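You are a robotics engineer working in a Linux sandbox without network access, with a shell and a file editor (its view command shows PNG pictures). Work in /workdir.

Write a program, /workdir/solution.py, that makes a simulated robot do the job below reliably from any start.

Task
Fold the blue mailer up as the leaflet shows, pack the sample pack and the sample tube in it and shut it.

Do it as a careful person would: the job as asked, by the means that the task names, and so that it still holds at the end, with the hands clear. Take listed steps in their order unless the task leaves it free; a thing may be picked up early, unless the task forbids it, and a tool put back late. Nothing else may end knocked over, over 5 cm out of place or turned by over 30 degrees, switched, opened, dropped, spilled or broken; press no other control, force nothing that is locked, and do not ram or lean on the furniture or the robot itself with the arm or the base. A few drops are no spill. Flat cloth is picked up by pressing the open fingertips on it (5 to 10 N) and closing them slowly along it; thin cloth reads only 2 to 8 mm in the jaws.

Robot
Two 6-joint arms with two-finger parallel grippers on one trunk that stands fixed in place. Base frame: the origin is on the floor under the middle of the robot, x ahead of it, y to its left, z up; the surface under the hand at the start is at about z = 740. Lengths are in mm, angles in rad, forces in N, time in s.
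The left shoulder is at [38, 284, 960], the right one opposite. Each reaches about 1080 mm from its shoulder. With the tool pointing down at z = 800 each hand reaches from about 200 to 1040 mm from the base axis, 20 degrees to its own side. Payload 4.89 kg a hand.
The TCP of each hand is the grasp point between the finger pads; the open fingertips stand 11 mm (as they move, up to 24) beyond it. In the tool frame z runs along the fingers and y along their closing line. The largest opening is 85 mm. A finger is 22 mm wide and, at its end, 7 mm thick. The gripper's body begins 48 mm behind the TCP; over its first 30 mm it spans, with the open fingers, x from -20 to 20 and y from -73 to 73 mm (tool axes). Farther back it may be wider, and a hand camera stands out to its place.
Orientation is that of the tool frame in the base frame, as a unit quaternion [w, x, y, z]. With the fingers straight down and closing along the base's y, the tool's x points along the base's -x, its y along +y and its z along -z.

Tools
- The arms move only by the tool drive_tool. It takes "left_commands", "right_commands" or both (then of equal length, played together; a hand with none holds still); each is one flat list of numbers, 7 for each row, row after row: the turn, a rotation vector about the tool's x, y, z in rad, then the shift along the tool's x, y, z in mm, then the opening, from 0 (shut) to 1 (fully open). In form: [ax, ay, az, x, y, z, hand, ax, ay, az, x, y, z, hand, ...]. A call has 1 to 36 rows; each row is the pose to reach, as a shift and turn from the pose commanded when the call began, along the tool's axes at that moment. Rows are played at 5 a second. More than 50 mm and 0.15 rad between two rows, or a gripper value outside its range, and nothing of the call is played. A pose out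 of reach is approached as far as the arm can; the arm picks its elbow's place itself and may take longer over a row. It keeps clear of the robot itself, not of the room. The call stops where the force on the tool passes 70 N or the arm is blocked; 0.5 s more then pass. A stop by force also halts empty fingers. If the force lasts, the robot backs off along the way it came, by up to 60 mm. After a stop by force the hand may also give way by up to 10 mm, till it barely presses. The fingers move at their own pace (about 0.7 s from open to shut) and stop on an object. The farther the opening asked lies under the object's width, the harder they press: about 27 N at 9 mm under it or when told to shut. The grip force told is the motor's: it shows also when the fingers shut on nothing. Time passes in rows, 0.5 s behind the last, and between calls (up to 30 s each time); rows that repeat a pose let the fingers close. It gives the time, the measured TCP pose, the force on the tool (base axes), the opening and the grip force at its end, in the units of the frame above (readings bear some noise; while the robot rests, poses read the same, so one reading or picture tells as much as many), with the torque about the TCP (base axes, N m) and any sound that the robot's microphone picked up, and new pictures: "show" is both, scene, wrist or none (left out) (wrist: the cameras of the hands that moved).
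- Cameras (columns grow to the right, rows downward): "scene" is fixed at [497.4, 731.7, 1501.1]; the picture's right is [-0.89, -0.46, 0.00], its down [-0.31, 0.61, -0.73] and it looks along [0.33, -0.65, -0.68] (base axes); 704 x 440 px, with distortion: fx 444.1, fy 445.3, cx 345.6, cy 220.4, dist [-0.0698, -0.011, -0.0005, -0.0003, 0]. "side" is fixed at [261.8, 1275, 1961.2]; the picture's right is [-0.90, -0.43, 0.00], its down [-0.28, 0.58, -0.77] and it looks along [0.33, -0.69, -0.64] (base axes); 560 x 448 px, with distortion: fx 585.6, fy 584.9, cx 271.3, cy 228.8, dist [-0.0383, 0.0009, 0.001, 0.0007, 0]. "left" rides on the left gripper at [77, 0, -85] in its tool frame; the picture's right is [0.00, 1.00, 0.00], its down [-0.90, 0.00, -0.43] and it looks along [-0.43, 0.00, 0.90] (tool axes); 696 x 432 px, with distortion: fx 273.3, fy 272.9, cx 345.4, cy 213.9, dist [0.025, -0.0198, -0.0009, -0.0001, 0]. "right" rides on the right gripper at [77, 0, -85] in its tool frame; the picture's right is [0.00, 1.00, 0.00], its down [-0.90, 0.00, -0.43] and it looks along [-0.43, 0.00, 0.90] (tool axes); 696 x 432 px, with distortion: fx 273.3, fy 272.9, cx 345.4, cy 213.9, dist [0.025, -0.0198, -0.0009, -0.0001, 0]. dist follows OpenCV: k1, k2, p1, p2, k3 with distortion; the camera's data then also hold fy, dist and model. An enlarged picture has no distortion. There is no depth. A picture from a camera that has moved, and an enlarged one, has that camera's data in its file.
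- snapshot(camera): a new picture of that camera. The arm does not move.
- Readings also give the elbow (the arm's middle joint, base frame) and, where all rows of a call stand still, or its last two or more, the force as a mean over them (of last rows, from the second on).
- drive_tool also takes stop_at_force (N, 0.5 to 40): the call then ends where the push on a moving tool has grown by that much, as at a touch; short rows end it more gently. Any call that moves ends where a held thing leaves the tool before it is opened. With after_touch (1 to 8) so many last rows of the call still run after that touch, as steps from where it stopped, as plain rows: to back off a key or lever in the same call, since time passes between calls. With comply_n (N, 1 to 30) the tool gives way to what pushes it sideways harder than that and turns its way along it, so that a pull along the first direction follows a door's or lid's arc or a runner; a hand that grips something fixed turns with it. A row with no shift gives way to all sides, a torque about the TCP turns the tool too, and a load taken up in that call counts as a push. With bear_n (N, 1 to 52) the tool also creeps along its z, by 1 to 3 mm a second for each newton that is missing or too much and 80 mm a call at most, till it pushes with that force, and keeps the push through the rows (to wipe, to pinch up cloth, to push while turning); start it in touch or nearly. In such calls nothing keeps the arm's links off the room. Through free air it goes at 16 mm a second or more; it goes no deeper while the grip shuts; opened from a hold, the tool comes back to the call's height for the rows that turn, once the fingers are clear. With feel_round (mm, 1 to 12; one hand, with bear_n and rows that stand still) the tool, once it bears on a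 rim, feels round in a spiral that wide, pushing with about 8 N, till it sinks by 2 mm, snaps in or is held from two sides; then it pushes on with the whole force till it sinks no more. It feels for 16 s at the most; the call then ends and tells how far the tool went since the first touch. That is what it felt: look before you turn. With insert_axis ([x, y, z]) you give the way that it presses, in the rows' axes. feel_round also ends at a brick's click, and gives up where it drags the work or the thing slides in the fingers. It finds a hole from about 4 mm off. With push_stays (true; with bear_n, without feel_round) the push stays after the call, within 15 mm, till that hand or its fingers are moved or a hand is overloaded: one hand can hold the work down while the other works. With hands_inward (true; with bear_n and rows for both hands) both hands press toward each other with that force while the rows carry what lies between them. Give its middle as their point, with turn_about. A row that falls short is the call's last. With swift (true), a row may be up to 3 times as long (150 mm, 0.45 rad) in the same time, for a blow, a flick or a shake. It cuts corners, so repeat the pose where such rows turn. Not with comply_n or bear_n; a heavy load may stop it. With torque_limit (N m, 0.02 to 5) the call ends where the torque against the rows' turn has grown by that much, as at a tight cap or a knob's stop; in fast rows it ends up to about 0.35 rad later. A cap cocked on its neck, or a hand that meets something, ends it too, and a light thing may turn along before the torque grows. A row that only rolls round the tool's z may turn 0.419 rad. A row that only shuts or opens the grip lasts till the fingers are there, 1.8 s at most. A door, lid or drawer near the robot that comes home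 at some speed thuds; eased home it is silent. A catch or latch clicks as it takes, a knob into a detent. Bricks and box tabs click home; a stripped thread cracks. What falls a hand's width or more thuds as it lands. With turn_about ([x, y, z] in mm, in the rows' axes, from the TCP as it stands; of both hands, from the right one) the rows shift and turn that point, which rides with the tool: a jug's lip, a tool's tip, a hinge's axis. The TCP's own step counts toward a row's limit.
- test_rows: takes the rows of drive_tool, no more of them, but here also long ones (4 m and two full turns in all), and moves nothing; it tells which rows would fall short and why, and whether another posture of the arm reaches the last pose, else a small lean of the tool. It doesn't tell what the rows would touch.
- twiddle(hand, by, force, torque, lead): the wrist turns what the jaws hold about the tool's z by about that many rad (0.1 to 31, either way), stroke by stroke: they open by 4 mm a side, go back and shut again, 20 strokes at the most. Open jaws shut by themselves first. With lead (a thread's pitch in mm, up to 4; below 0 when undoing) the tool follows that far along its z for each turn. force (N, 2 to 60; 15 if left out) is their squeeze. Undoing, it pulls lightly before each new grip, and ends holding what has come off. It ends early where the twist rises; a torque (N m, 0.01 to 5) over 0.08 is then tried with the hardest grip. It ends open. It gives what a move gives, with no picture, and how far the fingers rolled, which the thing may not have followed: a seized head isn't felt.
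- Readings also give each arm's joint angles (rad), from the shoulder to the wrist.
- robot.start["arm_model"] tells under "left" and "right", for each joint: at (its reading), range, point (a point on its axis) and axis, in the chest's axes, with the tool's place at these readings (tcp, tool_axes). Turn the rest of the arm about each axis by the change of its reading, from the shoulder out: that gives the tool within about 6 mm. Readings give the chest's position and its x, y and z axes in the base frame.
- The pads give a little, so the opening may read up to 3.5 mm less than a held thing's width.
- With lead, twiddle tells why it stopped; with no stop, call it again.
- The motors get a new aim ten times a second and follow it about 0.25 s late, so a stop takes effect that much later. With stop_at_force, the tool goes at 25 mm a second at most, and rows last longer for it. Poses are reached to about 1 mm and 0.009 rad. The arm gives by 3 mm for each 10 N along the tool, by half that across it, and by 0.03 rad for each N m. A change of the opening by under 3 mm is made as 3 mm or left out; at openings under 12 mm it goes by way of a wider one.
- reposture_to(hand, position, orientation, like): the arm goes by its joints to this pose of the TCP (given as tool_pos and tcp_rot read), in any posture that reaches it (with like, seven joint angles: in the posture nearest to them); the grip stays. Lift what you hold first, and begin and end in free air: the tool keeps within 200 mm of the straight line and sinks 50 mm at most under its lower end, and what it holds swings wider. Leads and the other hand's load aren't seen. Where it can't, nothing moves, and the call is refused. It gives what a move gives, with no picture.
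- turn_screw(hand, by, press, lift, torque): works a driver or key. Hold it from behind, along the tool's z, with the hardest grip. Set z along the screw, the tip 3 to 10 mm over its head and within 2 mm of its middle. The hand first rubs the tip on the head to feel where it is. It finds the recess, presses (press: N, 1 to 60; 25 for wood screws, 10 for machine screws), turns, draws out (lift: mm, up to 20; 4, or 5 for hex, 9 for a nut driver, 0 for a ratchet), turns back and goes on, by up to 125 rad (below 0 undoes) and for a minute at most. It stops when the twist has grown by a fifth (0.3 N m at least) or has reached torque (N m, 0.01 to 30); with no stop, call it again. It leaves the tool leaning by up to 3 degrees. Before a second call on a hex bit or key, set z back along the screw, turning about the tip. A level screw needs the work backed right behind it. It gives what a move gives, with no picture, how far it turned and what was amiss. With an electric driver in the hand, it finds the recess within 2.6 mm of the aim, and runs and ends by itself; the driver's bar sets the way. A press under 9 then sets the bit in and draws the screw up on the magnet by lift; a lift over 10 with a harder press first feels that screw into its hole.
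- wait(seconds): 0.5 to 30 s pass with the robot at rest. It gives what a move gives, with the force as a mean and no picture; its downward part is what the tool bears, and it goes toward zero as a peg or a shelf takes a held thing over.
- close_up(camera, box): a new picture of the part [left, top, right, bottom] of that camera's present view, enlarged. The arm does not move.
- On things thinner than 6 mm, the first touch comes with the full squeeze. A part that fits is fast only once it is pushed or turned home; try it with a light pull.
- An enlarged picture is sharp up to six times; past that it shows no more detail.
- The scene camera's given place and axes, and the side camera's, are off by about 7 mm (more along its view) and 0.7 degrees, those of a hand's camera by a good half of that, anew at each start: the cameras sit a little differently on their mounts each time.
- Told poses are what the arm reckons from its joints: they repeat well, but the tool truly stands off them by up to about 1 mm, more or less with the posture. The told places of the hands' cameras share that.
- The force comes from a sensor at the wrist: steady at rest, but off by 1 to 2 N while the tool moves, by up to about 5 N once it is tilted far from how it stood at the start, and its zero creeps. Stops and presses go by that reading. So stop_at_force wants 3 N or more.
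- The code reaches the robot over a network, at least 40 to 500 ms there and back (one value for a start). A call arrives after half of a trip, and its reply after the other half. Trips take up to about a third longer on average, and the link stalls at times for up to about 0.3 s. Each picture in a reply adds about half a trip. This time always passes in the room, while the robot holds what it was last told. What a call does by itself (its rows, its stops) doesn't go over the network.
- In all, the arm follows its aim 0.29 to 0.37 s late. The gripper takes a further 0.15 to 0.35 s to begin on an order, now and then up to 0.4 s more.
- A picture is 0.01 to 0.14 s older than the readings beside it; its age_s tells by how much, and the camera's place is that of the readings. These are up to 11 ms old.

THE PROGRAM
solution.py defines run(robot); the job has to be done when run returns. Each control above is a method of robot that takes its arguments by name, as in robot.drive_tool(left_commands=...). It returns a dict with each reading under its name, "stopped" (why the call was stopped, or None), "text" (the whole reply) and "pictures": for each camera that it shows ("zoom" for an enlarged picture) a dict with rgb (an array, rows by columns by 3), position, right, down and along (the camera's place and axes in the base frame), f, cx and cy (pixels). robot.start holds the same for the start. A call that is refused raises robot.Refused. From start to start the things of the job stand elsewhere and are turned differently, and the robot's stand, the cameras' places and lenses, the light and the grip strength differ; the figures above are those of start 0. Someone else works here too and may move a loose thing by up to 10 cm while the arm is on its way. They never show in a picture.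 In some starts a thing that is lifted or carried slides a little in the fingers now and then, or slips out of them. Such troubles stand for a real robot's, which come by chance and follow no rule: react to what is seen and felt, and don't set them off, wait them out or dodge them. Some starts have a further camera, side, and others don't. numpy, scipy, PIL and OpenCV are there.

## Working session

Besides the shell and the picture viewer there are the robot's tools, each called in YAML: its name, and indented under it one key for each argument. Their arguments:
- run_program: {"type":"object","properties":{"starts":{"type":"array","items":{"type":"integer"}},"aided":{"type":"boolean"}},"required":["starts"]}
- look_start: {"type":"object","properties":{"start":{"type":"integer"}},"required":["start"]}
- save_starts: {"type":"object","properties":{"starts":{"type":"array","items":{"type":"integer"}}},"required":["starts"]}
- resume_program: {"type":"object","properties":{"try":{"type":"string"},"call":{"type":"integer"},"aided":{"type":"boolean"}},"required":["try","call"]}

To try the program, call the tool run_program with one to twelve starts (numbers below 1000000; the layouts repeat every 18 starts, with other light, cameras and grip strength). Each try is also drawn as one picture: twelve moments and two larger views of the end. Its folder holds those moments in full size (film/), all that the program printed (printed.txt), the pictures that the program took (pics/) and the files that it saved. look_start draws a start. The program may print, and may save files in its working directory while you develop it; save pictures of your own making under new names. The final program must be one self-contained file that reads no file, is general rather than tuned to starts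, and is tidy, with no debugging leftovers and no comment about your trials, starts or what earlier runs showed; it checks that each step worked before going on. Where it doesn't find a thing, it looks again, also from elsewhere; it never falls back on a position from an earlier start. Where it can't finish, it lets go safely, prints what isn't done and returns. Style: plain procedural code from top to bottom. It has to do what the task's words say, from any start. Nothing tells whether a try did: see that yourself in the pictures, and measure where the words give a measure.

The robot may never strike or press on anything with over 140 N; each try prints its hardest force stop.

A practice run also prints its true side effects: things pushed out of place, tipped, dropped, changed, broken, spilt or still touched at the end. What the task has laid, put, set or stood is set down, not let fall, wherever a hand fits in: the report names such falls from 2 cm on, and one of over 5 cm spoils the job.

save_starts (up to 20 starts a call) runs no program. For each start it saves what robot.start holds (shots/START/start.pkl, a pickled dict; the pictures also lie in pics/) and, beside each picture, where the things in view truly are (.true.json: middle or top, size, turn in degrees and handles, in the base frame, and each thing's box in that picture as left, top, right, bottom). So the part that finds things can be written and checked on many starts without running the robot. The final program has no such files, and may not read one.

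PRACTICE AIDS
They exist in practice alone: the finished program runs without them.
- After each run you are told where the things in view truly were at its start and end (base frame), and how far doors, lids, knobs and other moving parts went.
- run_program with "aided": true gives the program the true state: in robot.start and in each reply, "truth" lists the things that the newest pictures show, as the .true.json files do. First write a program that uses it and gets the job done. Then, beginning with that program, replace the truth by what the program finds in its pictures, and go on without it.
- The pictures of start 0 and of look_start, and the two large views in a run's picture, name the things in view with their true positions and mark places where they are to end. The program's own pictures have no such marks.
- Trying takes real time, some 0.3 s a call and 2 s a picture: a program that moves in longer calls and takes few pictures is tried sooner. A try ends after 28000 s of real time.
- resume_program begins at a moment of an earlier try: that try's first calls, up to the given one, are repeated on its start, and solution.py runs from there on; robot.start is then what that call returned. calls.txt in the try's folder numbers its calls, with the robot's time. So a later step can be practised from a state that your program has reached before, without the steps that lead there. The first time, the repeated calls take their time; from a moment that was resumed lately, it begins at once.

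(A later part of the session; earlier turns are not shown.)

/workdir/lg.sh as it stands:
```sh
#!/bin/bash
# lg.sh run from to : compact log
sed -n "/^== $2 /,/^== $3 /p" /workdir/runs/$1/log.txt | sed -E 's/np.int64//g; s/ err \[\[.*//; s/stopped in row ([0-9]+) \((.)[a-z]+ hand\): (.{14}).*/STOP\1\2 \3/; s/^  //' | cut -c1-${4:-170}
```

```bash
cd /workdir && cat src/dev_tail.py; cat ms.py m1.py m2.py
```

```text
# ================= DEV
import sys, os, pickle, glob, time, traceback
DEV = dict(n=0, old={}, t0=time.time())
def dlog(*a):
    with open('log.txt', 'a') as f: f.write(' '.join(map(str, a)) + '\n')
def short(n):
    n = n.replace('blue mailer ', '')
    return {'lid': 'lid', 'tuck': 'tf', 'left wing': 'llw', 'right wing': 'rlw'}.get(n) or ''.join(w[0] for w in n.split())
def truth(): return {t['name']: t for t in now['reply'].get('truth', [])}
_note = note
def note(r):
    _note(r); DEV['n'] += 1; f = sys._getframe(1)
    while f.f_code.co_name in ('move', 'wait', 'set_opening'): f = f.f_back
    DEV['where'] = f'{f.f_code.co_name}:{f.f_lineno}'; DEV['pending'] = True
    T = truth(); a = {short(k): t['now'] for k, t in T.items() if 'now' in t}
    ch = {k: v for k, v in a.items() if abs(v - DEV['old'].get(k, 0)) > 1.5}; DEV['old'].update(ch); s = ' '.join(f'{k}={v:.0f}' for k, v in ch.items())
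    for k in ('blue mailer', PACK, TUBE):
        if k in T:
            v = np.r_[T[k]['centre'], T[k]['yaw'], T[k].get('tilt', 0)]
            if np.abs(v - DEV['old'].get(k, 0)).max() > 1.5: DEV['old'][k] = v; s += f' {k.split()[1]}{np.round(v).astype(int).tolist()}'
    M = turn(UP, now['place'][2])
    F = ' '.join(f"{HAND[h][0]}{np.round(M.T @ reading(h, 'wrist_force')).astype(int).tolist()}w{reading(h, 'opening'):.1f}".replace(' ', '') for h in SIDES)
    extra = [l[:160] for l in r['text'].splitlines() if 'heard' in l or 'reach' in l] + ([r['stopped'][:90]] if r['stopped'] else [])
    dlog(f"  {DEV['n']} {r['time_s']} {DEV['where']} {s} | {F}", *extra)
_measure = measure
def measure(views, expected):
    t = time.process_time(); ok = _measure(views, expected); T = truth(); m = T.get('blue mailer')
    err = [np.round(M, 1).tolist() for h in SIDES for M in [np.array(reading(h, 'tool_pos')) - now['pose'][h][0]]]
    a = {short(k): t['now'] for k, t in T.items() if 'now' in t}
    d = ' '.join(f"{short(k)}={v:.0f}" + (f"({a[short(k)]:.0f})" if short(k) in a else '') for k, v in now['folds'].items() if now['play'][k])
    dlog('MEASURE', ok, np.round(now['place'], 1).tolist(), (m['centre'][:2], m['yaw']) if m else '', support(views, now['place'], now['folds']), d, 'err', err, f'{time.process_time() - t:.1f}s')
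    return ok
_find_item = find_item
def find_item(views, name, *a, **k):
    r = _find_item(views, name, *a, **k); t = truth().get(name)
    dlog('ITEM', name, None if r is None else np.round(r).tolist(), (t['centre'], t['yaw']) if t else ''); return r
_support = support
def support(views, place, folds, only=None, reach=2):
    r = _support(views, place, folds, only, reach)
    if reach > 4: dlog('SUPPORT', reach, r)
    return r
def key(r): return np.r_[r['left_tool_pos'], r['right_tool_pos'], r['time_s'] * .5]
def keep(number):
    state = {k: v for k, v in now.items() if k not in ('robot', 'reply', 'views')}
    views = [(v['side'], {k: x for k, x in v.items() if k not in ('side', 'purity', 'blueness', 'dark', 'grey', PACK, TUBE)}) for v in now['views']]
    name = f"/workdir/states/{os.path.basename(os.getcwd())}_{number}"
    pickle.dump((number, state, views, DEV['old']), open(name + '.pkl', 'wb')); np.save(name + '.npy', key(now['reply']))
def run(robot):
    now.clear()
    now.update(robot=robot, reply=robot.start, clicks=0, held=None, unsure={}, place=vec(760, 0, -90), views=[],
               folds=dict.fromkeys(CREASES, 0.0), play=dict.fromkeys(CREASES, 0), mount={s: np.zeros(6) for s in SIDES},
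               pose={s: (None, None, 85) for s in SIDES})
    adopt_measured_poses(); first = 0
    if robot.start['time_s'] > 1:
        d, f = min((np.linalg.norm(np.load(f) - key(robot.start)) - 1e-3 * int(f[:-4].split('_')[-1]), f) for f in glob.glob('/workdir/states/*.npy'))
        first, state, views, DEV['old'] = pickle.load(open(f[:-3] + 'pkl', 'rb')); now.update(state, views=[make_view(*v) for v in views]); dlog('RESUMED', f, d)
        if d > 3: print('no state'); return
    DEV.get('setup', lambda: None)()
    for number, (what, step, *arguments) in enumerate(STEPS):
        if number < first: continue
        if number >= DEV.get('last', 99): return
        keep(number); dlog('==', number, what, 'after call', DEV['n'], f"real {time.time() - DEV['t0']:.0f}s")
        for _ in range(DEV.get('tries', 4)):
            try:
                step(*arguments)
                break
            except (Failed, robot.Refused) as trouble:
                print(f'{what}: {trouble}'); dlog('TROUBLE', trouble)
                recover()
            except Exception:
                dlog(traceback.format_exc()); print(traceback.format_exc()[-400:]); return
        else:
            print('Not done: ' + what); return
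        if number == 0: dlog('edge', now['edge'], now['mount'])
    print('The mailer is folded, packed and shut.')
"""Runs the final program's steps in my own MuJoCo model, with vision replaced by the model's state."""
import numpy as np, pickle, glob, sys, mysim
src=''.join(open(f).read() for f in sorted(glob.glob('/workdir/src/p*.py')))
G={}; exec(compile(src,'sol','exec'),G); now=G['now']; globals().update({k:v for k,v in G.items() if k[0]!='_'})
SH={n:(''.join(w[0] for w in n.split()) if ' ' in n else n) for n in CREASES}; SH.update({'tuck':'tf','left wing':'llw','right wing':'rlw'})
VIEW=dict(az=215,el=25); CFG=dict(verbose=False,old={},snap=None,n=0)
def st(): return now['reply']['state']
def log(tag):
    s=st(); r=now['robot']; ch={k:v for k,v in s['ang'].items() if abs(v-CFG['old'].get(k,0))>1.5}; CFG['old'].update(ch)
    print(f"{now['reply']['time_s']} {tag}: {np.round(s['c'][:2]).astype(int).tolist()} {s['yaw']:.0f}",' '.join(f'{k}={v:.0f}' for k,v in ch.items()),'|',r.notes())
def measure(views,expected):
    s=st(); now['place']=vec(*s['c'][:2],s['yaw']); now['folds']={n:s['ang'][SH[n]] for n in CREASES}; log('look'); return True
def find_item(views,name,centre,span,lifted=0):
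    p,y,t=st()['items'][name[7:]]; return vec(p[0],p[1],y)
def in_box(name): return bool((abs(to_mailer(st()['items'][name[7:]][0])[:2])<(90,55)).all())
_note=G['note']
def note(r):
    _note(r); CFG['n']+=1
    if len(r['state']['latched'])>CFG.get('lat',0): CFG['lat']=len(r['state']['latched']); now['clicks']+=2
    if CFG['verbose']:
        f=sys._getframe(2); log(f'  {CFG["n"]} {f.f_code.co_name}:{f.f_lineno}')
    if CFG['snap'] and CFG['n'] in CFG['snap']: now['robot'].snap(str(CFG['n']),**VIEW)
def survey():
    for x,y in ((600,200),): move({s:[lifted(s,300),from_above(x,-s*y)] for s in SIDES})
    measure([],{}); 
    for u,v,z in ((240,-108,330),(290,92,340)): move({s:[viewpoint(s,(s*u,v,z),BLANK_MIDDLE)] for s in SIDES})
    now['edge']=now['robot'].args[2]; measure([],{})
G.update(coloured_share=lambda *a:1,measure=measure,find_item=find_item,in_box=in_box,note=note,hand_views=lambda:[],support=lambda *a,**k:(1,1),read=lambda v,l,p:np.full((1,21),200),project=lambda v,p:p)
def new(**kw):
    r=mysim.Robot(**kw); now.clear(); CFG.update(old={},lat=0,n=0)
    now.update(robot=r,reply=r.start,clicks=0,held=None,unsure={},place=vec(760,0,-90),views=[0],folds=dict.fromkeys(CREASES,0.),play=dict.fromkeys(CREASES,0),pose={s:(None,None,85) for s in SIDES},edge=r.args[2])
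    adopt_measured_poses(); return r
def save(n): pickle.dump((now,CFG['old'],CFG['lat']),open(f'/tmp/ms_{n}.pkl','wb'))
def load(n):
    a,CFG['old'],CFG['lat']=pickle.load(open(f'/tmp/ms_{n}.pkl','rb')); now.clear(); now.update(a); CFG['n']=0; return now['robot']
def steps(a,b,tag='s'):
    for i in range(a,b):
        what,f,*args=STEPS[i]; print('==',i,what); (survey if i==0 else f)(*args); now['views']=[0]; save(f'{tag}{i+1}')
LAY={0:((823,76),140,631,(708,411,123),(944,-314,65)),4:((820,30),32,582,(808,428,-172),(747,-313,-56)),12:((758,-5),-115,632,(780,306,178),(969,-342,23)),
 15:((710,154),-101,579,(914,525,30),(782,-155,119)),16:((704,94),-87,581,(906,374,177),(719,-324,-150)),9:((726,102),-64,581,(744,337,90),(740,-263,1)),
 14:((769,3),-131,585,(897,361,41),(747,-311,110)),8:((746,-67),-55,580,(794,280,130),(814,-353,-37)),17:((713,-33),-95,580,(739,266,-25),(945,-298,-164)),2:((760,2),-63,635,(717,403,158),(766,-338,-49))}
def layout(k):
    c,y,e,p,t=LAY[k]; return new(c=c,yaw=y,edge=e,items=(('pack',p[:2],p[2],(85,52,19)),('tube',t[:2],t[2],(136,26,17))))
from ms import *
r=layout(0); steps(0,6,'L0_')
from ms import *
import sys
for k in map(int,sys.argv[1:]):
    print('######',k); r=layout(k); i0=st()['items']; c0=st()['c']
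    try: steps(0,4,f'L{k}_')
    except Failed as e: print('FAILED',e); log('x')
    print({n:(np.round(v[0][:2]-i0[n][0][:2]).tolist(),round(v[1]-i0[n][1])) for n,v in st()['items'].items()})
```

```bash
cd /workdir && ./lg.sh 029_start15 11 12 200 | head -60; echo; ls runs/029_start15 runs/029_start15/film; sed -n 1,200p steps.py | grep -n "def " 
```

```text
== 11 close the left side after call 102 real 889s
103 314.7 slide_box:857  | l[0,1,0]w85.1 r[0,-1,0]w36.8
104 316.4 slide_box:858  | l[0,1,0]w85.1 r[0,-1,0]w2.8
105 317.9 slide_box:861 fw=88 mailer[660, 0, 742, -90, 0] | l[-1,1,1]w85.1 r[0,-1,1]w2.8
106 319.6 slide_box:862 fw=85 | l[-1,1,1]w85.1 r[0,-1,1]w29.9
107 320.9 slide_box:863  | l[-1,1,0]w85.1 r[0,0,0]w29.9
108 323.5 look:576  | l[-1,3,-1]w85.1 r[-2,2,1]w85.1
MEASURE True [658.8, -0.2, -90.2] ([660.0, 0.0], -90.0) ((611), (673)) fw=85 bw=75 lid=0 tf=1(0) lfe=93(94) lbe=87 llw=-0(0) low=39(41) lwt=57(52) liw=-2(1) rfe=79(90) rbe=89(90) rlw=-0(0) row=40(43) 
109 327.8 hold_down:527  | l[0,1,0]w0.0 r[0,-1,1]w23.9
110 329.1 hold_down:528  | l[0,2,-1]w0.0 r[-1,-4,14]w23.9
111 332.5 right_back_wall:1030 bw=85 | l[0,3,0]w0.0 r[0,-4,14]w23.9
112 335.6 look:576  | l[-1,2,-1]w85.1 r[-2,2,2]w85.1
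MEASURE True [658.6, 0.0, -90.2] ([660.0, 0.0], -90.0) ((625), (679)) fw=85 bw=85 lid=1(0) tf=1(0) lfe=93(94) lbe=88 llw=-0(0) low=39(41) lwt=57(52) liw=-2(1) rfe=87(90) rbe=90 rlw=-0(0) row=40(43) rw
113 340.2 hold_down:527 lwt=61 low=51 mailer[660, -3, 741, -90, 0] | l[-1,2,1]w85.1 r[0,0,0]w23.9
114 341.6 hold_down:528  | l[-1,2,1]w85.1 r[1,-4,14]w24.4
115 343.9 close_side:1052 lwt=53 low=83 | l[-2,1,1]w85.1 r[1,-4,13]w23.9
116 345.6 close_side:1054 liw=5 lwt=64 low=60 mailer[660, -11, 742, -90, 0] | l[-6,3,-1]w73.6 r[2,-4,14]w24.4
117 346.9 close_side:1054 liw=10 lwt=80 low=56 | l[-6,2,0]w69.9 r[3,-3,16]w24.8
118 348.2 close_side:1054 liw=17 lwt=86 low=59 mailer[661, -9, 744, -90, 1] | l[2,2,0]w68.8 r[1,-2,15]w24.4
119 350.1 close_side:1055 liw=105 lwt=12 low=76 lfe=113 lbe=111 fw=89 bw=89 row=42 mailer[661, -6, 741, -90, 0] | l[12,-7,40]w60.7 r[-1,1,11]w23.9
120 351.4 close_side:1061 liw=109 lwt=8 low=78 lfe=117 lbe=115 fw=91 bw=91 | l[18,-5,40]w59.6 r[-2,0,11]w23.9
121 352.5 close_side:1063 liw=111 lfe=115 lbe=113 | l[20,-4,35]w60.0 r[-2,0,11]w24.4
122 353.9 close_side:1063 low=77 lfe=113 lbe=96 bw=87 mailer[661, -2, 741, -90, 0] | l[-1,0,1]w60.0 r[0,-1,2]w23.9 STOP2r the held thing
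123 354.9 close_side:1063 liw=114 lwt=5 | l[17,2,33]w60.5 r[-3,3,13]w24.4
124 356.0 close_side:1063  | l[21,-1,33]w60.0 r[-2,1,14]w24.4
125 357.1 close_side:1063 lfe=111 lbe=94 mailer[661, 2, 741, -90, 0] | l[19,-1,30]w59.6 r[-3,1,14]w24.4
126 359.7 close_side:1064 lbe=92 | l[20,0,29]w59.6 r[-4,1,14]w24.8
127 362.0 close_side:1065 liw=118 lwt=1 lfe=106 | l[22,1,29]w59.6 r[-5,1,15]w24.8
128 363.1 close_side:1066 liw=112 low=67 lwt=5 lfe=86 lbe=86 fw=86 mailer[659, 11, 765, -89, 13] | l[16,8,-20]w59.1 r[-7,-11,45]w25.5
129 364.5 close_side:1067 low=71 lfe=101 lbe=100 mailer[659, 12, 759, -89, 10] | l[3,3,-12]w59.1 r[-8,-8,38]w25.5
130 366.0 close_side:1068 low=75 lfe=109 lbe=107 fw=89 mailer[660, 13, 753, -89, 6] | l[1,5,-9]w59.1 r[-9,-5,30]w25.5
131 366.9 close_side:1069 low=67 lfe=87 lbe=87 fw=87 mailer[659, 11, 765, -89, 13] | l[10,7,-17]w59.1 r[-8,-10,44]w26.0
132 368.8 close_side:1060 liw=118 low=84 lwt=-1 lfe=103 lbe=91 bw=85 mailer[660, 10, 741, -90, 0] | l[1,-3,13]w59.1 r[-2,0,14]w24.4
133 370.8 close_side:1061 low=88 lwt=3 lfe=110 fw=90 | l[1,-4,17]w55.2 r[-2,0,13]w24.4
134 371.9 close_side:1063 liw=124 low=84 lfe=90 lbe=89 fw=87 | l[-6,-2,15]w55.2 r[-2,0,14]w24.4
135 373.0 close_side:1063  | l[3,-4,13]w54.7 r[-2,0,14]w24.4
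136 374.1 close_side:1063  | l[9,-3,12]w54.7 r[-2,-1,15]w24.4
137 375.2 close_side:1063 lwt=5 | l[14,0,9]w54.5 r[-4,-1,14]w24.8
138 377.9 close_side:1064 rfe=88 | l[13,0,8]w54.1 r[-4,-1,14]w24.8
139 379.8 close_side:1065 liw=121 lwt=7 | l[13,1,8]w53.6 r[-4,-1,14]w24.8
140 380.9 close_side:1066 liw=118 low=78 lwt=2 lfe=88 fw=86 mailer[658, 23, 768, -89, 15] | l[20,6,-28]w55.9 r[-10,-9,43]w26.0
141 382.2 close_side:1067 liw=120 lwt=-0 mailer[659, 23, 765, -89, 13] | l[-1,2,-9]w55.9 r[-10,-6,40]w26.0
142 384.0 close_side:1068 liw=118 low=81 lwt=3 lfe=93 lbe=93 mailer[660, 22, 757, -90, 9] | l[-5,2,-8]w54.7 r[-8,-3,33]w25.5
143 384.9 close_side:1069 low=77 lwt=0 lfe=88 lbe=88 mailer[659, 20, 769, -89, 15] | l[17,5,-26]w55.9 r[-6,-8,45]w25.5
144 386.8 close_side:1060 low=85 lwt=6 lfe=95 lbe=91 rfe=83 bw=88 mailer[660, 14, 743, -89, 1] | l[-7,0,-2]w54.7 r[2,-2,18]w24.4
145 387.9 close_side:1061 low=88 mailer[660, 13, 741, -89, 0] | l[-10,-2,10]w55.2 r[3,1,15]w24.4
146 389.0 close_side:1063 low=86 | l[-8,-3,12]w54.7 r[3,0,16]w24.4
147 390.1 close_side:1063 liw=120 low=84 lfe=89 | l[-6,-2,10]w54.7 r[3,0,16]w24.4
148 391.2 close_side:1063  | l[0,0,9]w54.7 r[3,0,16]w24.4
149 392.4 close_side:1063 lbe=89 | l[5,1,7]w54.7 r[3,0,16]w24.4
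150 395.0 close_side:1064  | l[5,2,8]w54.5 r[2,0,16]w24.4
151 396.9 close_side:1065 lwt=8 | l[5,-2,8]w54.5 r[2,0,15]w24.4
152 398.1 close_side:1066 liw=119 low=77 lwt=-0 bw=86 mailer[659, 29, 772, -89, 17] | l[5,3,-11]w56.4 r[3,-4,24]w27.1
153 399.4 close_side:1067 liw=121 lwt=-2 rfe=78 row=32 mailer[660, 30, 769, -90, 16] | l[-18,-3,7]w55.9 r[5,0,21]w27.1
154 401.1 close_side:1068 low=83 lfe=98 lbe=98 rfe=76 rbe=89 row=24 mailer[660, 29, 759, -90, 10] | l[-18,-1,1]w55.2 r[6,0,19]w26.9
155 402.0 close_side:1069 low=76 lfe=88 lbe=88 row=27 mailer[659, 26, 773, -89, 18] | l[4,3,-12]w55.9 r[5,-3,25]w27.6
156 403.9 close_side:1060 low=90 lfe=114 lbe=91 row=7 fw=91 bw=89 mailer[660, 20, 744, -90, 1] | l[-10,-1,0]w55.2 r[5,-1,16]w25.3
157 405.6 close_side:1061 low=84 lwt=5 lfe=89 row=21 fw=86 mailer[661, 9, 742, -90, 0] | l[0,0,-1]w54.7 r[0,-1,3]w23.9 STOP2r the held thing
158 406.6 close_side:1061 bw=86 | l[-11,-1,12]w55.2 r[3,0,15]w24.4
159 407.7 close_side:1063 lbe=89 | l[-3,-2,11]w54.7 r[3,0,15]w24.4

runs/029_start15:
calls.txt
film
film.png
log.txt
pics
printed.txt
solution.py

runs/029_start15/film:
00_0s.png
01_27s.png
02_56s.png
03_81s.png
04_112s.png
05_155s.png
06_189s.png
07_240s.png
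08_302s.png
09_380s.png
10_474s.png
11_561s.png
7:def G(P,z,x,w=0,n=None,back=0,dy=0):
12:def up(p,dz): return (p[0]+[0,0,dz],p[1],p[2])
13:def shift(p,d): return (p[0]+S['M']@np.array(d,float),p[1],p[2])
14:def move(s,path,other=None,**kw):
18:def wait(t): S['last']=S['robot'].wait(seconds=t)
19:def press(s,p,depth=7): move(s,up(p,-depth),step=8)
20:def hold_pose(u,v,z,x,w): return G((u,v,3),z,x,w,n=(0,0,-1))
22:def lever(s,u,r,th,v0):
25:def crease_back():
31:def lid_push(th):
34:def back_wall(top=134):
40:def front_wall(top=138):
42:    def L(th):
49:def ear_push(s,f,e,wall=82):
54:def ears(s,top=163):
62:def lifted(h,z=900):
64:def slide(d,wall=86):
68:def both(f,**kw): return go(left=f(-1),right=f(1),**kw)
69:def fork(s,u,v,z,e,w):
71:def flap(s,th,ab,w,r=38,v=-6):
75:def side_crease(s):
77:    def arc(th,v): c,sn=cs(th); return F(103.2+112*c+3*sn,v,1.5+112*sn-3*c,36,36)
86:def side_close(s,pull):
88:    def arc(th,v=-8): c,sn=cs(th); return F(103.2+50*c+1.5*sn,v,1.5+50*sn-1.5*c,np.interp(th,(20,90),(34,42)),85)
107:def cage(c,yaw,dg):
117:def locate(): S['locate']()
118:def log(tag,pic=0): S['log'](tag,pic)
119:def deep(s,th,t1,w,g=1.8,v=0):
122:def side_crease(s,v0=-48):
124:    def arc(th,v,r=112): c,sn=cs(th); return F(103.2+r*c+3*sn,v,1.5+r*sn-3*c,36,36)
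134:def ear_pull(s):
140:def side_close(s):
142:    def arc(th): c,sn=cs(th); return F(103.2+50*c+1.5*sn,v,1.5+50*sn-1.5*c,np.interp(th,(20,90),(34,42)),85)
148:def side_lock(s):
152:def side_close(s,hold=1):
154:    def arc(th): c,sn=cs(th); return F(103.2+54*c+1.5*sn,v,1.5+54*sn-1.5*c,34,85)
164:def side_lock(s):
170:def nudge_back(s):
171:    def P(th):
177:def rim(s,v=-8): return G((s*104.7,v,66.2)+A(s*3.7,0,-1.5),(-s*.374,0,-.927),(s,0,0),40)
178:def rim_hold(s,other=None):
180:def wing_push(s,e):
183:def wing(s,top=163):
188:def tuck_grip(s,lam,tau,w,d=22,u=25):
191:def tuck(s):
197:def lid_fork(s,lam,tau,w,e,d=34,u=-10):
```

```bash
cd /workdir && ls runs | head -40; cut -c1-220 runs/022*/log.txt | tail -40; echo ------; cut -c1-220 runs/023*/log.txt | head -30; echo -----; cut -c1-220 runs/025*/log.txt | head -40
```

```text
002_start17
003_start16
004_start16
005_start16
006_start16
007_start16
008_start16
009_start16
010_start16
011_start16
012_start16
013_start16
014_start16
015_start16
016_start16
017_start16
018_start16
019_start1
019_start10
019_start34
019_start5
020_start16
021_start16
022_start16
023_start16
024_start16
025_start16
026_start0
026_start12
026_start15
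026_start16
026_start22
026_start27
027_start0
027_start12
027_start15
027_start16
027_start4
027_start9
028_start0
[1] 138.5 start: ([666.0, 4.0], -90.0, 0) fw=78 bw=76 lbe=92 lfe=74 rbe=91 rfe=75 | lF=[-2, -2, 12] w=37 rF=[0, 0, -1] w=0 e=0
      > taken
[3] 145.0 pinch: ([666.0, 3.0], -90.0, 0) fw=86 | lF=[0, 0, 0] w=0 rF=[0, 1, 1] w=3 e=6
[6] 149.1 slid: ([599.0, 3.0], -90.0, 0)  | lF=[1, 0, 0] w=0 rF=[0, 0, 0] w=30 e=7
[7] 149.1 P2: ([599.0, 3.0], -90.0, 0)  | lF=[1, 0, 0] w=0 rF=[0, 0, 0] w=30 e=7
[10] 158.1 chain up: ([599.0, 3.0], -90.0, 0) liw=7 lwt=8 low=27 | lF=[-1, 0, -2] w=36 rF=[1, -3, 15] w=24 e=7
[13] 161.3 deep: ([599.0, 3.0], -90.0, 0) liw=3 lwt=5 | lF=[-2, 0, -1] w=14 rF=[1, -3, 16] w=24 e=7
[14] 163.1 gripped: ([600.0, 3.0], -90.0, 0) liw=1 low=32 fw=84 | lF=[-1, 2, -1] w=3 rF=[1, -2, 15] w=24 e=7
[16] 165.5 wall up: ([600.0, 3.0], -90.0, 0) lwt=-1 low=90 lfe=90 fw=82 | lF=[-2, -2, 5] w=3 rF=[1, -2, 15] w=24 e=7
[19] 171.7 bent: ([601.0, -2.0], -90.0, 0) liw=6 lwt=96 low=38 lfe=86 | lF=[-4, 2, 8] w=3 rF=[0, 1, 0] w=85 e=4
[21] 179.4 eased: ([600.0, -3.0], -90.0, 0) liw=3 lwt=62 lfe=83 | lF=[1, 0, 0] w=3 rF=[0, 1, -1] w=85 e=6
[24] 182.5 creased: ([600.0, -3.0], -90.0, 0) lwt=56 | lF=[0, 0, 0] w=30 rF=[0, 1, -1] w=85 e=6
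[27] 190.7 chain up: ([601.0, -3.0], -90.0, 0) riw=7 rwt=8 row=29 | lF=[-2, -7, 26] w=25 rF=[0, -1, -2] w=37 e=6
[30] 193.9 deep: ([601.0, -3.0], -90.0, 0) riw=1 rwt=3 row=32 | lF=[-1, -6, 26] w=25 rF=[1, 0, -1] w=13 e=6
[31] 195.7 gripped: ([601.0, -3.0], -90.0, 0) riw=-1 rwt=1 row=36 | lF=[-2, -6, 26] w=25 rF=[0, 2, -1] w=3 e=6
[33] 198.1 wall up: ([601.0, -3.0], -90.0, 0) row=89 rfe=89 | lF=[-1, -5, 26] w=25 rF=[2, 2, 1] w=3 e=6
[36] 203.5 bent: ([601.0, -2.0], -90.0, 0) riw=8 rwt=91 row=41 | lF=[0, 0, 0] w=85 rF=[0, -1, 3] w=3 e=6
[38] 211.1 eased: ([600.0, -1.0], -90.0, 0) riw=4 rwt=56 row=44 | lF=[0, -1, 0] w=85 rF=[0, 0, 0] w=3 e=6
[41] 214.3 creased: ([600.0, -1.0], -90.0, 0) riw=1 rwt=52 | lF=[0, -1, 0] w=85 rF=[0, 0, 0] w=30 e=7
[43] 220.1 pinch: ([600.0, -2.0], -90.0, 1) fw=85 bw=74 low=39 | lF=[0, 0, 0] w=0 rF=[0, 1, -1] w=3 e=6
[46] 224.4 slid: ([660.0, -1.0], -90.0, 0)  | lF=[0, -1, 0] w=0 rF=[0, 0, 0] w=30 e=6
[47] 224.4 P3: ([660.0, -1.0], -90.0, 0)  | lF=[0, -1, 0] w=0 rF=[0, 0, 0] w=30 e=6
[50] 233.1 outer up: ([660.0, -2.0], -90.0, 0) low=88 lfe=89 | lF=[-3, 2, -2] w=85 rF=[1, -4, 15] w=24 e=6
[52] 234.3 over: ([660.0, -2.0], -90.0, 0) lwt=54 | lF=[-1, 1, -1] w=52 rF=[2, -4, 15] w=24 e=6
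[54] 235.9 over: ([660.0, -2.0], -90.0, 0) lwt=64 liw=8 low=90 lbe=100 | lF=[0, 1, 2] w=44 rF=[1, -4, 15] w=24 e=7
[56] 237.5 over: ([660.0, -2.0], -90.0, 0) lwt=56 liw=40 lfe=99 fw=84 | lF=[-1, -2, 7] w=38 rF=[2, -3, 15] w=24 e=7
[58] 240.4 inner down: ([660.0, -2.0], -90.0, 0) lwt=33 liw=103 lfe=95 lbe=93 | lF=[0, -2, 28] w=30 rF=[1, -2, 14] w=24 e=8
[60] 242.2 low: ([660.0, -2.0], -90.0, 0) liw=111 lwt=36 lfe=92 lbe=89 bw=76 | lF=[1, 0, 36] w=35 rF=[1, -2, 14] w=24 e=13
[61] 244.5 close: ([660.0, -2.0], -90.0, 0) liw=113 lwt=43 | lF=[3, 3, 24] w=29 rF=[1, -3, 14] w=24 e=7
[62] 246.5 close: ([660.0, -2.0], -90.0, 0) liw=115 lwt=51 lfe=90 bw=79 | lF=[4, 5, 15] w=22 rF=[1, -3, 15] w=24 e=7
[63] 248.5 close: ([660.0, -2.0], -90.0, 0) lwt=57 | lF=[1, 5, 11] w=17 rF=[1, -4, 15] w=24 e=7
[64] 250.3 close: ([660.0, -2.0], -90.0, 0) liw=119 lwt=60 bw=82 | lF=[-2, 1, 2] w=10 rF=[1, -4, 15] w=24 e=7
[66] 251.9 pinched: ([660.0, -2.0], -90.0, 0) liw=114 lwt=65 | lF=[-2, 1, 1] w=10 rF=[2, -4, 15] w=24 e=7
------
[1] 252.1 start: ([660.0, -2.0], -90.0, 0) low=90 liw=113 lfe=90 lwt=66 lbe=90 rbe=91 rfe=89 fw=84 bw=83 row=44 rwt=52 | lF=[-2, 0, 1] w=10 rF=[2, -3, 15] w=24 e=0
      > taken
[2] 259.0 waited: ([660.0, -2.0], -90.0, 0) liw=109 lwt=70 | lF=[-2, 0, 1] w=10 rF=[2, -4, 15] w=24 e=0
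[4] 261.0 dither: ([660.0, -2.0], -90.0, 0)  | lF=[-1, 1, 1] w=10 rF=[2, -4, 16] w=24 e=1
  STOP stopped in row 2 (left hand): the held thing left the tool; the commanded pose is now the measured one
[6] 263.8 up: ([660.0, -2.0], -90.0, 0) liw=106 lwt=73 | lF=[0, 0, -2] w=10 rF=[0, 1, 3] w=24 e=1
[7] 265.4 hard: ([660.0, -2.0], -90.0, 0)  | lF=[0, 0, 0] w=9 rF=[1, 0, 4] w=24 e=1
[9] 267.0 down: ([661.0, -2.0], -90.0, 0)  | lF=[-2, -6, 17] w=9 rF=[1, 1, 2] w=24 e=7
[13] 269.4 w16: ([661.0, -2.0], -90.0, 0) liw=105 | lF=[0, 0, 0] w=16 rF=[1, 0, 3] w=24 e=0
[15] 271.5 open: ([661.0, -2.0], -90.0, 0)  | lF=[0, 0, 0] w=30 rF=[1, 0, 3] w=24 e=0
-----
restored 0.14
[1] 304.7 start: ([661.0, -2.0], -90.0, 0) rfe=89 rbe=91 fw=90 bw=90 lwt=94 row=44 rwt=52 liw=86 low=90 lfe=90 | lF=[0, 0, -1] w=0 rF=[1, -2, 13] w=24 e=5
[4] 311.4 L done: ([661.0, -2.0], -90.0, 0)  | lF=[1, 0, -1] w=85 rF=[0, 0, -1] w=85 e=1
   items [('sample pack', [906.0, 374.0, 749.0], 177.0, 0), ('sample tube', [719.0, -324.0, 748.0], -150.0, 0)]
[7] 319.4 outer up: ([661.0, -1.0], -90.0, 0) row=88 | lF=[-2, -5, 15] w=25 rF=[1, 0, 0] w=85 e=6
[9] 320.6 over: ([661.0, -1.0], -90.0, 0)  | lF=[-2, -5, 14] w=25 rF=[1, 0, -1] w=53 e=6
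[11] 322.2 over: ([661.0, -1.0], -90.0, 0) rwt=65 riw=2 rfe=91 | lF=[-2, -5, 14] w=25 rF=[1, 1, -1] w=43 e=6
[13] 323.8 over: ([661.0, 0.0], -90.0, 0) rwt=82 riw=5 row=90 | lF=[-1, -5, 15] w=24 rF=[0, 2, 1] w=37 e=6
[15] 325.6 inner down: ([661.0, 0.0], -90.0, 0) rwt=100 riw=45 | lF=[-1, -5, 15] w=24 rF=[0, 1, 4] w=27 e=6
[17] 327.4 low: ([661.0, 0.0], -90.0, 0) riw=58 | lF=[-1, -5, 15] w=25 rF=[-2, 0, 2] w=30 e=6
[18] 329.4 close: ([662.0, -1.0], -90.0, 0) riw=64 rwt=98 | lF=[-1, -4, 15] w=24 rF=[-3, -1, 2] w=26 e=6
[19] 331.2 close: ([662.0, -1.0], -90.0, 0) riw=88 rwt=80 | lF=[0, -3, 14] w=24 rF=[-1, 1, 4] w=20 e=6
[20] 333.0 close: ([662.0, -1.0], -90.0, 0) riw=99 rwt=74 | lF=[0, -3, 15] w=24 rF=[-1, 1, 5] w=16 e=6
  STOP stopped in row 2 (right hand): the held thing left the tool; the commanded pose is now the measured one
[22] 336.2 close: ([662.0, -1.0], -90.0, 0) riw=110 rwt=69 | lF=[0, -1, 14] w=24 rF=[0, 1, 0] w=10 e=6
[24] 338.9 pinched: ([662.0, -1.0], -90.0, 0)  | lF=[-1, -1, 14] w=24 rF=[-1, 0, 0] w=10 e=6
[27] 341.8 open: ([662.0, -1.0], -90.0, 0)  | lF=[-1, 0, 13] w=24 rF=[0, 0, -1] w=24 e=6
[30] 345.8 pressed: ([662.0, -1.0], -90.0, 0)  | lF=[0, 1, 13] w=24 rF=[3, -5, 26] w=0 e=11
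[33] 351.9 box: ([662.0, -1.0], -90.0, 0)  | lF=[0, 1, -1] w=85 rF=[0, 0, 0] w=85 e=2
   items [('sample pack', [906.0, 374.0, 749.0], 177.0, 0), ('sample tube', [719.0, -324.0, 748.0], -150.0, 0)]
[36] 359.7 wing -1 72: ([662.0, -1.0], -90.0, 0) llw=61 lid=8 | lF=[-3, 3, -2] w=0 rF=[2, -3, 13] w=25 e=6
[39] 362.6 straddled: ([662.0, -1.0], -90.0, 0) llw=145 lid=-1 | lF=[-2, -1, -2] w=32 rF=[2, -2, 13] w=25 e=6
[41] 364.2 pinched: ([662.0, -1.0], -90.0, 0) llw=172 lid=0 | lF=[-1, 1, 0] w=8 rF=[2, -2, 13] w=25 e=6
[43] 370.5 free: ([662.0, -1.0], -90.0, 0) llw=100 | lF=[0, 0, -2] w=44 rF=[3, -2, 13] w=25 e=6
[45] 374.8 wing L: ([662.0, -1.0], -90.0, 0)  | lF=[0, 1, -1] w=85 rF=[0, 0, -1] w=85 e=1
   items [('sample pack', [906.0, 374.0, 749.0], 177.0, 0), ('sample tube', [719.0, -324.0, 748.0], -150.0, 0)]
[48] 382.6 wing 1 72: ([652.0, -1.0], -98.0, 0) rlw=16 lid=9 | lF=[-3, -5, 12] w=26 rF=[7, 5, 2] w=0 e=5
[51] 386.2 straddled: ([646.0, -2.0], -104.0, 0) rlw=6 lid=11 | lF=[-3, -5, 10] w=25 rF=[4, 3, 0] w=32 e=4
[53] 387.8 pinched: ([646.0, -2.0], -104.0, 0) lid=6 | lF=[-3, -4, 10] w=25 rF=[1, 1, 0] w=10 e=4
[55] 394.2 free: ([645.0, -6.0], -108.0, 0) rlw=4 lid=1 | lF=[0, -3, 9] w=24 rF=[0, 0, -1] w=44 e=3
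[57] 398.7 wings: ([645.0, -6.0], -108.0, 0)  | lF=[0, 0, -1] w=85 rF=[0, 1, 0] w=85 e=2
   items [('sample pack', [906.0, 374.0, 749.0], 177.0, 0), ('sample tube', [719.0, -324.0, 748.0], -150.0, 0)]
[58] 401.4 hover: ([645.0, -6.0], -108.0, 0)  | lF=[0, 1, -1] w=85 rF=[0, 0, 0] w=85 e=2
  STOP stopped in row 2 (right hand): the held thing left the tool; the commanded pose is now the measured one
[61] 407.1 gripped: ([645.0, -6.0], -108.0, 0)  | lF=[0, 1, -1] w=85 rF=[-2, 2, 4] w=25 e=1
   w 25.2 0.6
[62] 408.8 lifted: ([645.0, -6.0], -108.0, 0)  | lF=[0, 0, -1] w=85 rF=[-1, 1, 0] w=21 e=1
[64] 412.7 over: ([645.0, -6.0], -108.0, 0)  | lF=[0, 0, -1] w=85 rF=[0, -1, 1] w=21 e=1
[65] 414.6 down: ([645.0, -6.0], -108.0, 0)  | lF=[0, 0, -1] w=85 rF=[0, 0, 1] w=21 e=1
[67] 416.2 released: ([645.0, -6.0], -108.0, 0)  | lF=[0, 0, -1] w=85 rF=[0, 0, 0] w=33 e=1
```

```bash
cd /workdir && ./lg.sh 029_start4 11 12 200 | head -32; ls /tmp/ms_* | head -40; nproc
```

```text
== 11 close the left side after call 107 real 997s
108 368.0 slide_box:857  | l[1,0,0]w85.2 r[0,0,0]w35.6
109 369.9 slide_box:858  mailer[610, -1, 742, -90, 0] | l[1,0,0]w85.2 r[0,0,0]w2.8
110 371.7 slide_box:861 fw=88 mailer[664, 0, 742, -90, 0] | l[1,0,0]w85.2 r[0,0,1]w2.8
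111 373.4 slide_box:862 fw=86 row=43 | l[1,0,1]w85.2 r[0,-1,0]w30.0
112 374.9 slide_box:863  | l[1,0,1]w85.2 r[0,0,0]w30.0
113 377.7 look:576  | l[1,1,1]w85.2 r[0,-1,-1]w85.2
MEASURE True [664.7, -0.5, -90.2] ([664.0, 0.0], -90.0) ((697), (780)) fw=86 bw=73 lid=2 tf=-0(0) lfe=93(92) lbe=89(89) llw=0(0) low=39(41) lwt=56(52) liw=0(1) rfe=81(89) rbe=90 rlw=1(0) row=40(43) rw
114 382.1 hold_down:527  | l[2,2,1]w0.0 r[0,0,0]w24.4
115 383.6 hold_down:528  | l[3,1,2]w0.0 r[2,-3,11]w24.4
116 388.3 right_back_wall:1030 bw=85 | l[3,1,1]w0.0 r[2,-3,12]w24.8
117 391.6 look:576  | l[2,2,1]w85.2 r[0,-1,0]w85.2
MEASURE True [663.9, -0.5, -90.2] ([664.0, 0.0], -90.0) ((706), (777)) fw=86 bw=83 lid=2(0) tf=-2(0) lfe=93(92) lbe=89 llw=-0(0) low=39(41) lwt=57(52) liw=-0(1) rfe=88(89) rbe=90 rlw=0(0) row=40(43) r
118 397.6 hold_down:527 lwt=60 low=51 mailer[664, -4, 741, -90, 0] | l[2,1,2]w85.2 r[0,0,0]w23.6
119 399.1 hold_down:528  | l[2,1,1]w85.2 r[0,-1,11]w24.0
120 401.7 close_side:1052 lwt=53 low=83 | l[2,1,0]w85.2 r[-1,-1,11]w24.0
121 403.6 close_side:1054 liw=3 lwt=61 low=64 mailer[664, -8, 742, -90, 0] | l[-2,2,1]w74.4 r[3,-1,12]w24.4
122 405.2 close_side:1054 liw=8 lwt=77 low=59 | l[-3,2,1]w70.8 r[5,-4,14]w24.8
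123 407.6 close_side:1054 liw=13 lwt=86 mailer[664, -7, 745, -90, 2] | l[4,3,0]w68.8 r[1,-2,15]w24.8
124 410.4 close_side:1055 liw=103 lwt=14 low=75 lbe=101 bw=86 mailer[665, -4, 741, -90, 0] | l[8,-8,34]w61.2 r[-2,1,9]w24.0
125 411.7 close_side:1061 liw=108 lwt=10 low=78 lbe=105 bw=88 | l[15,-5,32]w60.0 r[-2,1,10]w24.0
126 413.1 close_side:1063 liw=111 lfe=91 lbe=101 | l[19,-2,30]w60.0 r[-3,1,10]w24.4
127 414.4 close_side:1063 lwt=8 mailer[664, 1, 741, -90, 0] | l[16,1,24]w59.6 r[-2,-2,11]w24.0
128 415.7 close_side:1063 liw=113 mailer[664, 3, 741, -90, 0] | l[15,-1,24]w60.0 r[-2,-2,11]w24.0
129 417.1 close_side:1063 lwt=5 mailer[664, 7, 741, -90, 0] | l[14,0,21]w59.6 r[-2,-2,11]w24.4
130 419.9 close_side:1064 liw=117 bw=90 | l[16,1,20]w59.6 r[-3,-2,10]w24.4
131 421.6 close_side:1065 liw=118 lwt=2 lbe=98 | l[16,0,20]w59.2 r[-3,-2,11]w24.4
132 423.6 close_side:1066 liw=113 low=66 lwt=4 lfe=87 lbe=87 row=41 bw=87 mailer[663, 14, 768, -89, 15] | l[14,5,-17]w58.9 r[-10,-10,40]w26.8
133 425.1 close_side:1067 low=70 lfe=108 lbe=108 fw=88 mailer[664, 16, 762, -89, 11] | l[2,6,-9]w59.2 r[-5,-8,35]w25.2
134 426.9 close_side:1068 liw=117 low=76 lwt=-1 lfe=117 lbe=117 fw=90 bw=90 mailer[664, 16, 756, -89, 8] | l[0,2,-7]w59.2 r[-8,-5,28]w25.6
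135 428.0 close_side:1069 liw=114 low=66 lwt=3 lfe=87 lbe=87 fw=88 bw=88 mailer[664, 14, 768, -89, 15] | l[9,7,-15]w58.9 r[-9,-9,40]w26.8
136 430.8 close_side:1060 liw=121 low=83 lwt=-3 lfe=94 lbe=95 rfe=81 rbe=86 fw=86 bw=85 mailer[664, 11, 741, -89, 0] | l[-2,1,4]w58.9 r[2,-2,11]w24.8
/tmp/ms_L0_1.pkl
/tmp/ms_L0_2.pkl
/tmp/ms_L0_3.pkl
/tmp/ms_L0_4.pkl
/tmp/ms_L0_5.pkl
/tmp/ms_L0_6.pkl
/tmp/ms_L14_1.pkl
/tmp/ms_L14_2.pkl
/tmp/ms_L14_3.pkl
/tmp/ms_L14_4.pkl
/tmp/ms_L15_1.pkl
/tmp/ms_L15_2.pkl
/tmp/ms_L15_3.pkl
/tmp/ms_L15_4.pkl
/tmp/ms_L16_1.pkl
/tmp/ms_L16_2.pkl
/tmp/ms_L16_3.pkl
/tmp/ms_L16_4.pkl
/tmp/ms_L17_1.pkl
/tmp/ms_L17_2.pkl
/tmp/ms_L17_3.pkl
/tmp/ms_L17_4.pkl
/tmp/ms_L2_1.pkl
/tmp/ms_L2_2.pkl
/tmp/ms_L2_3.pkl
/tmp/ms_L2_4.pkl
/tmp/ms_L4_1.pkl
/tmp/ms_L4_2.pkl
/tmp/ms_L4_3.pkl
/tmp/ms_L4_4.pkl
/tmp/ms_L8_1.pkl
/tmp/ms_L8_2.pkl
/tmp/ms_L8_3.pkl
/tmp/ms_L8_4.pkl
/tmp/ms_L9_1.pkl
/tmp/ms_L9_2.pkl
/tmp/ms_L9_3.pkl
/tmp/ms_L9_4.pkl
/tmp/ms_s1.pkl
/tmp/ms_s10.pkl
2
```

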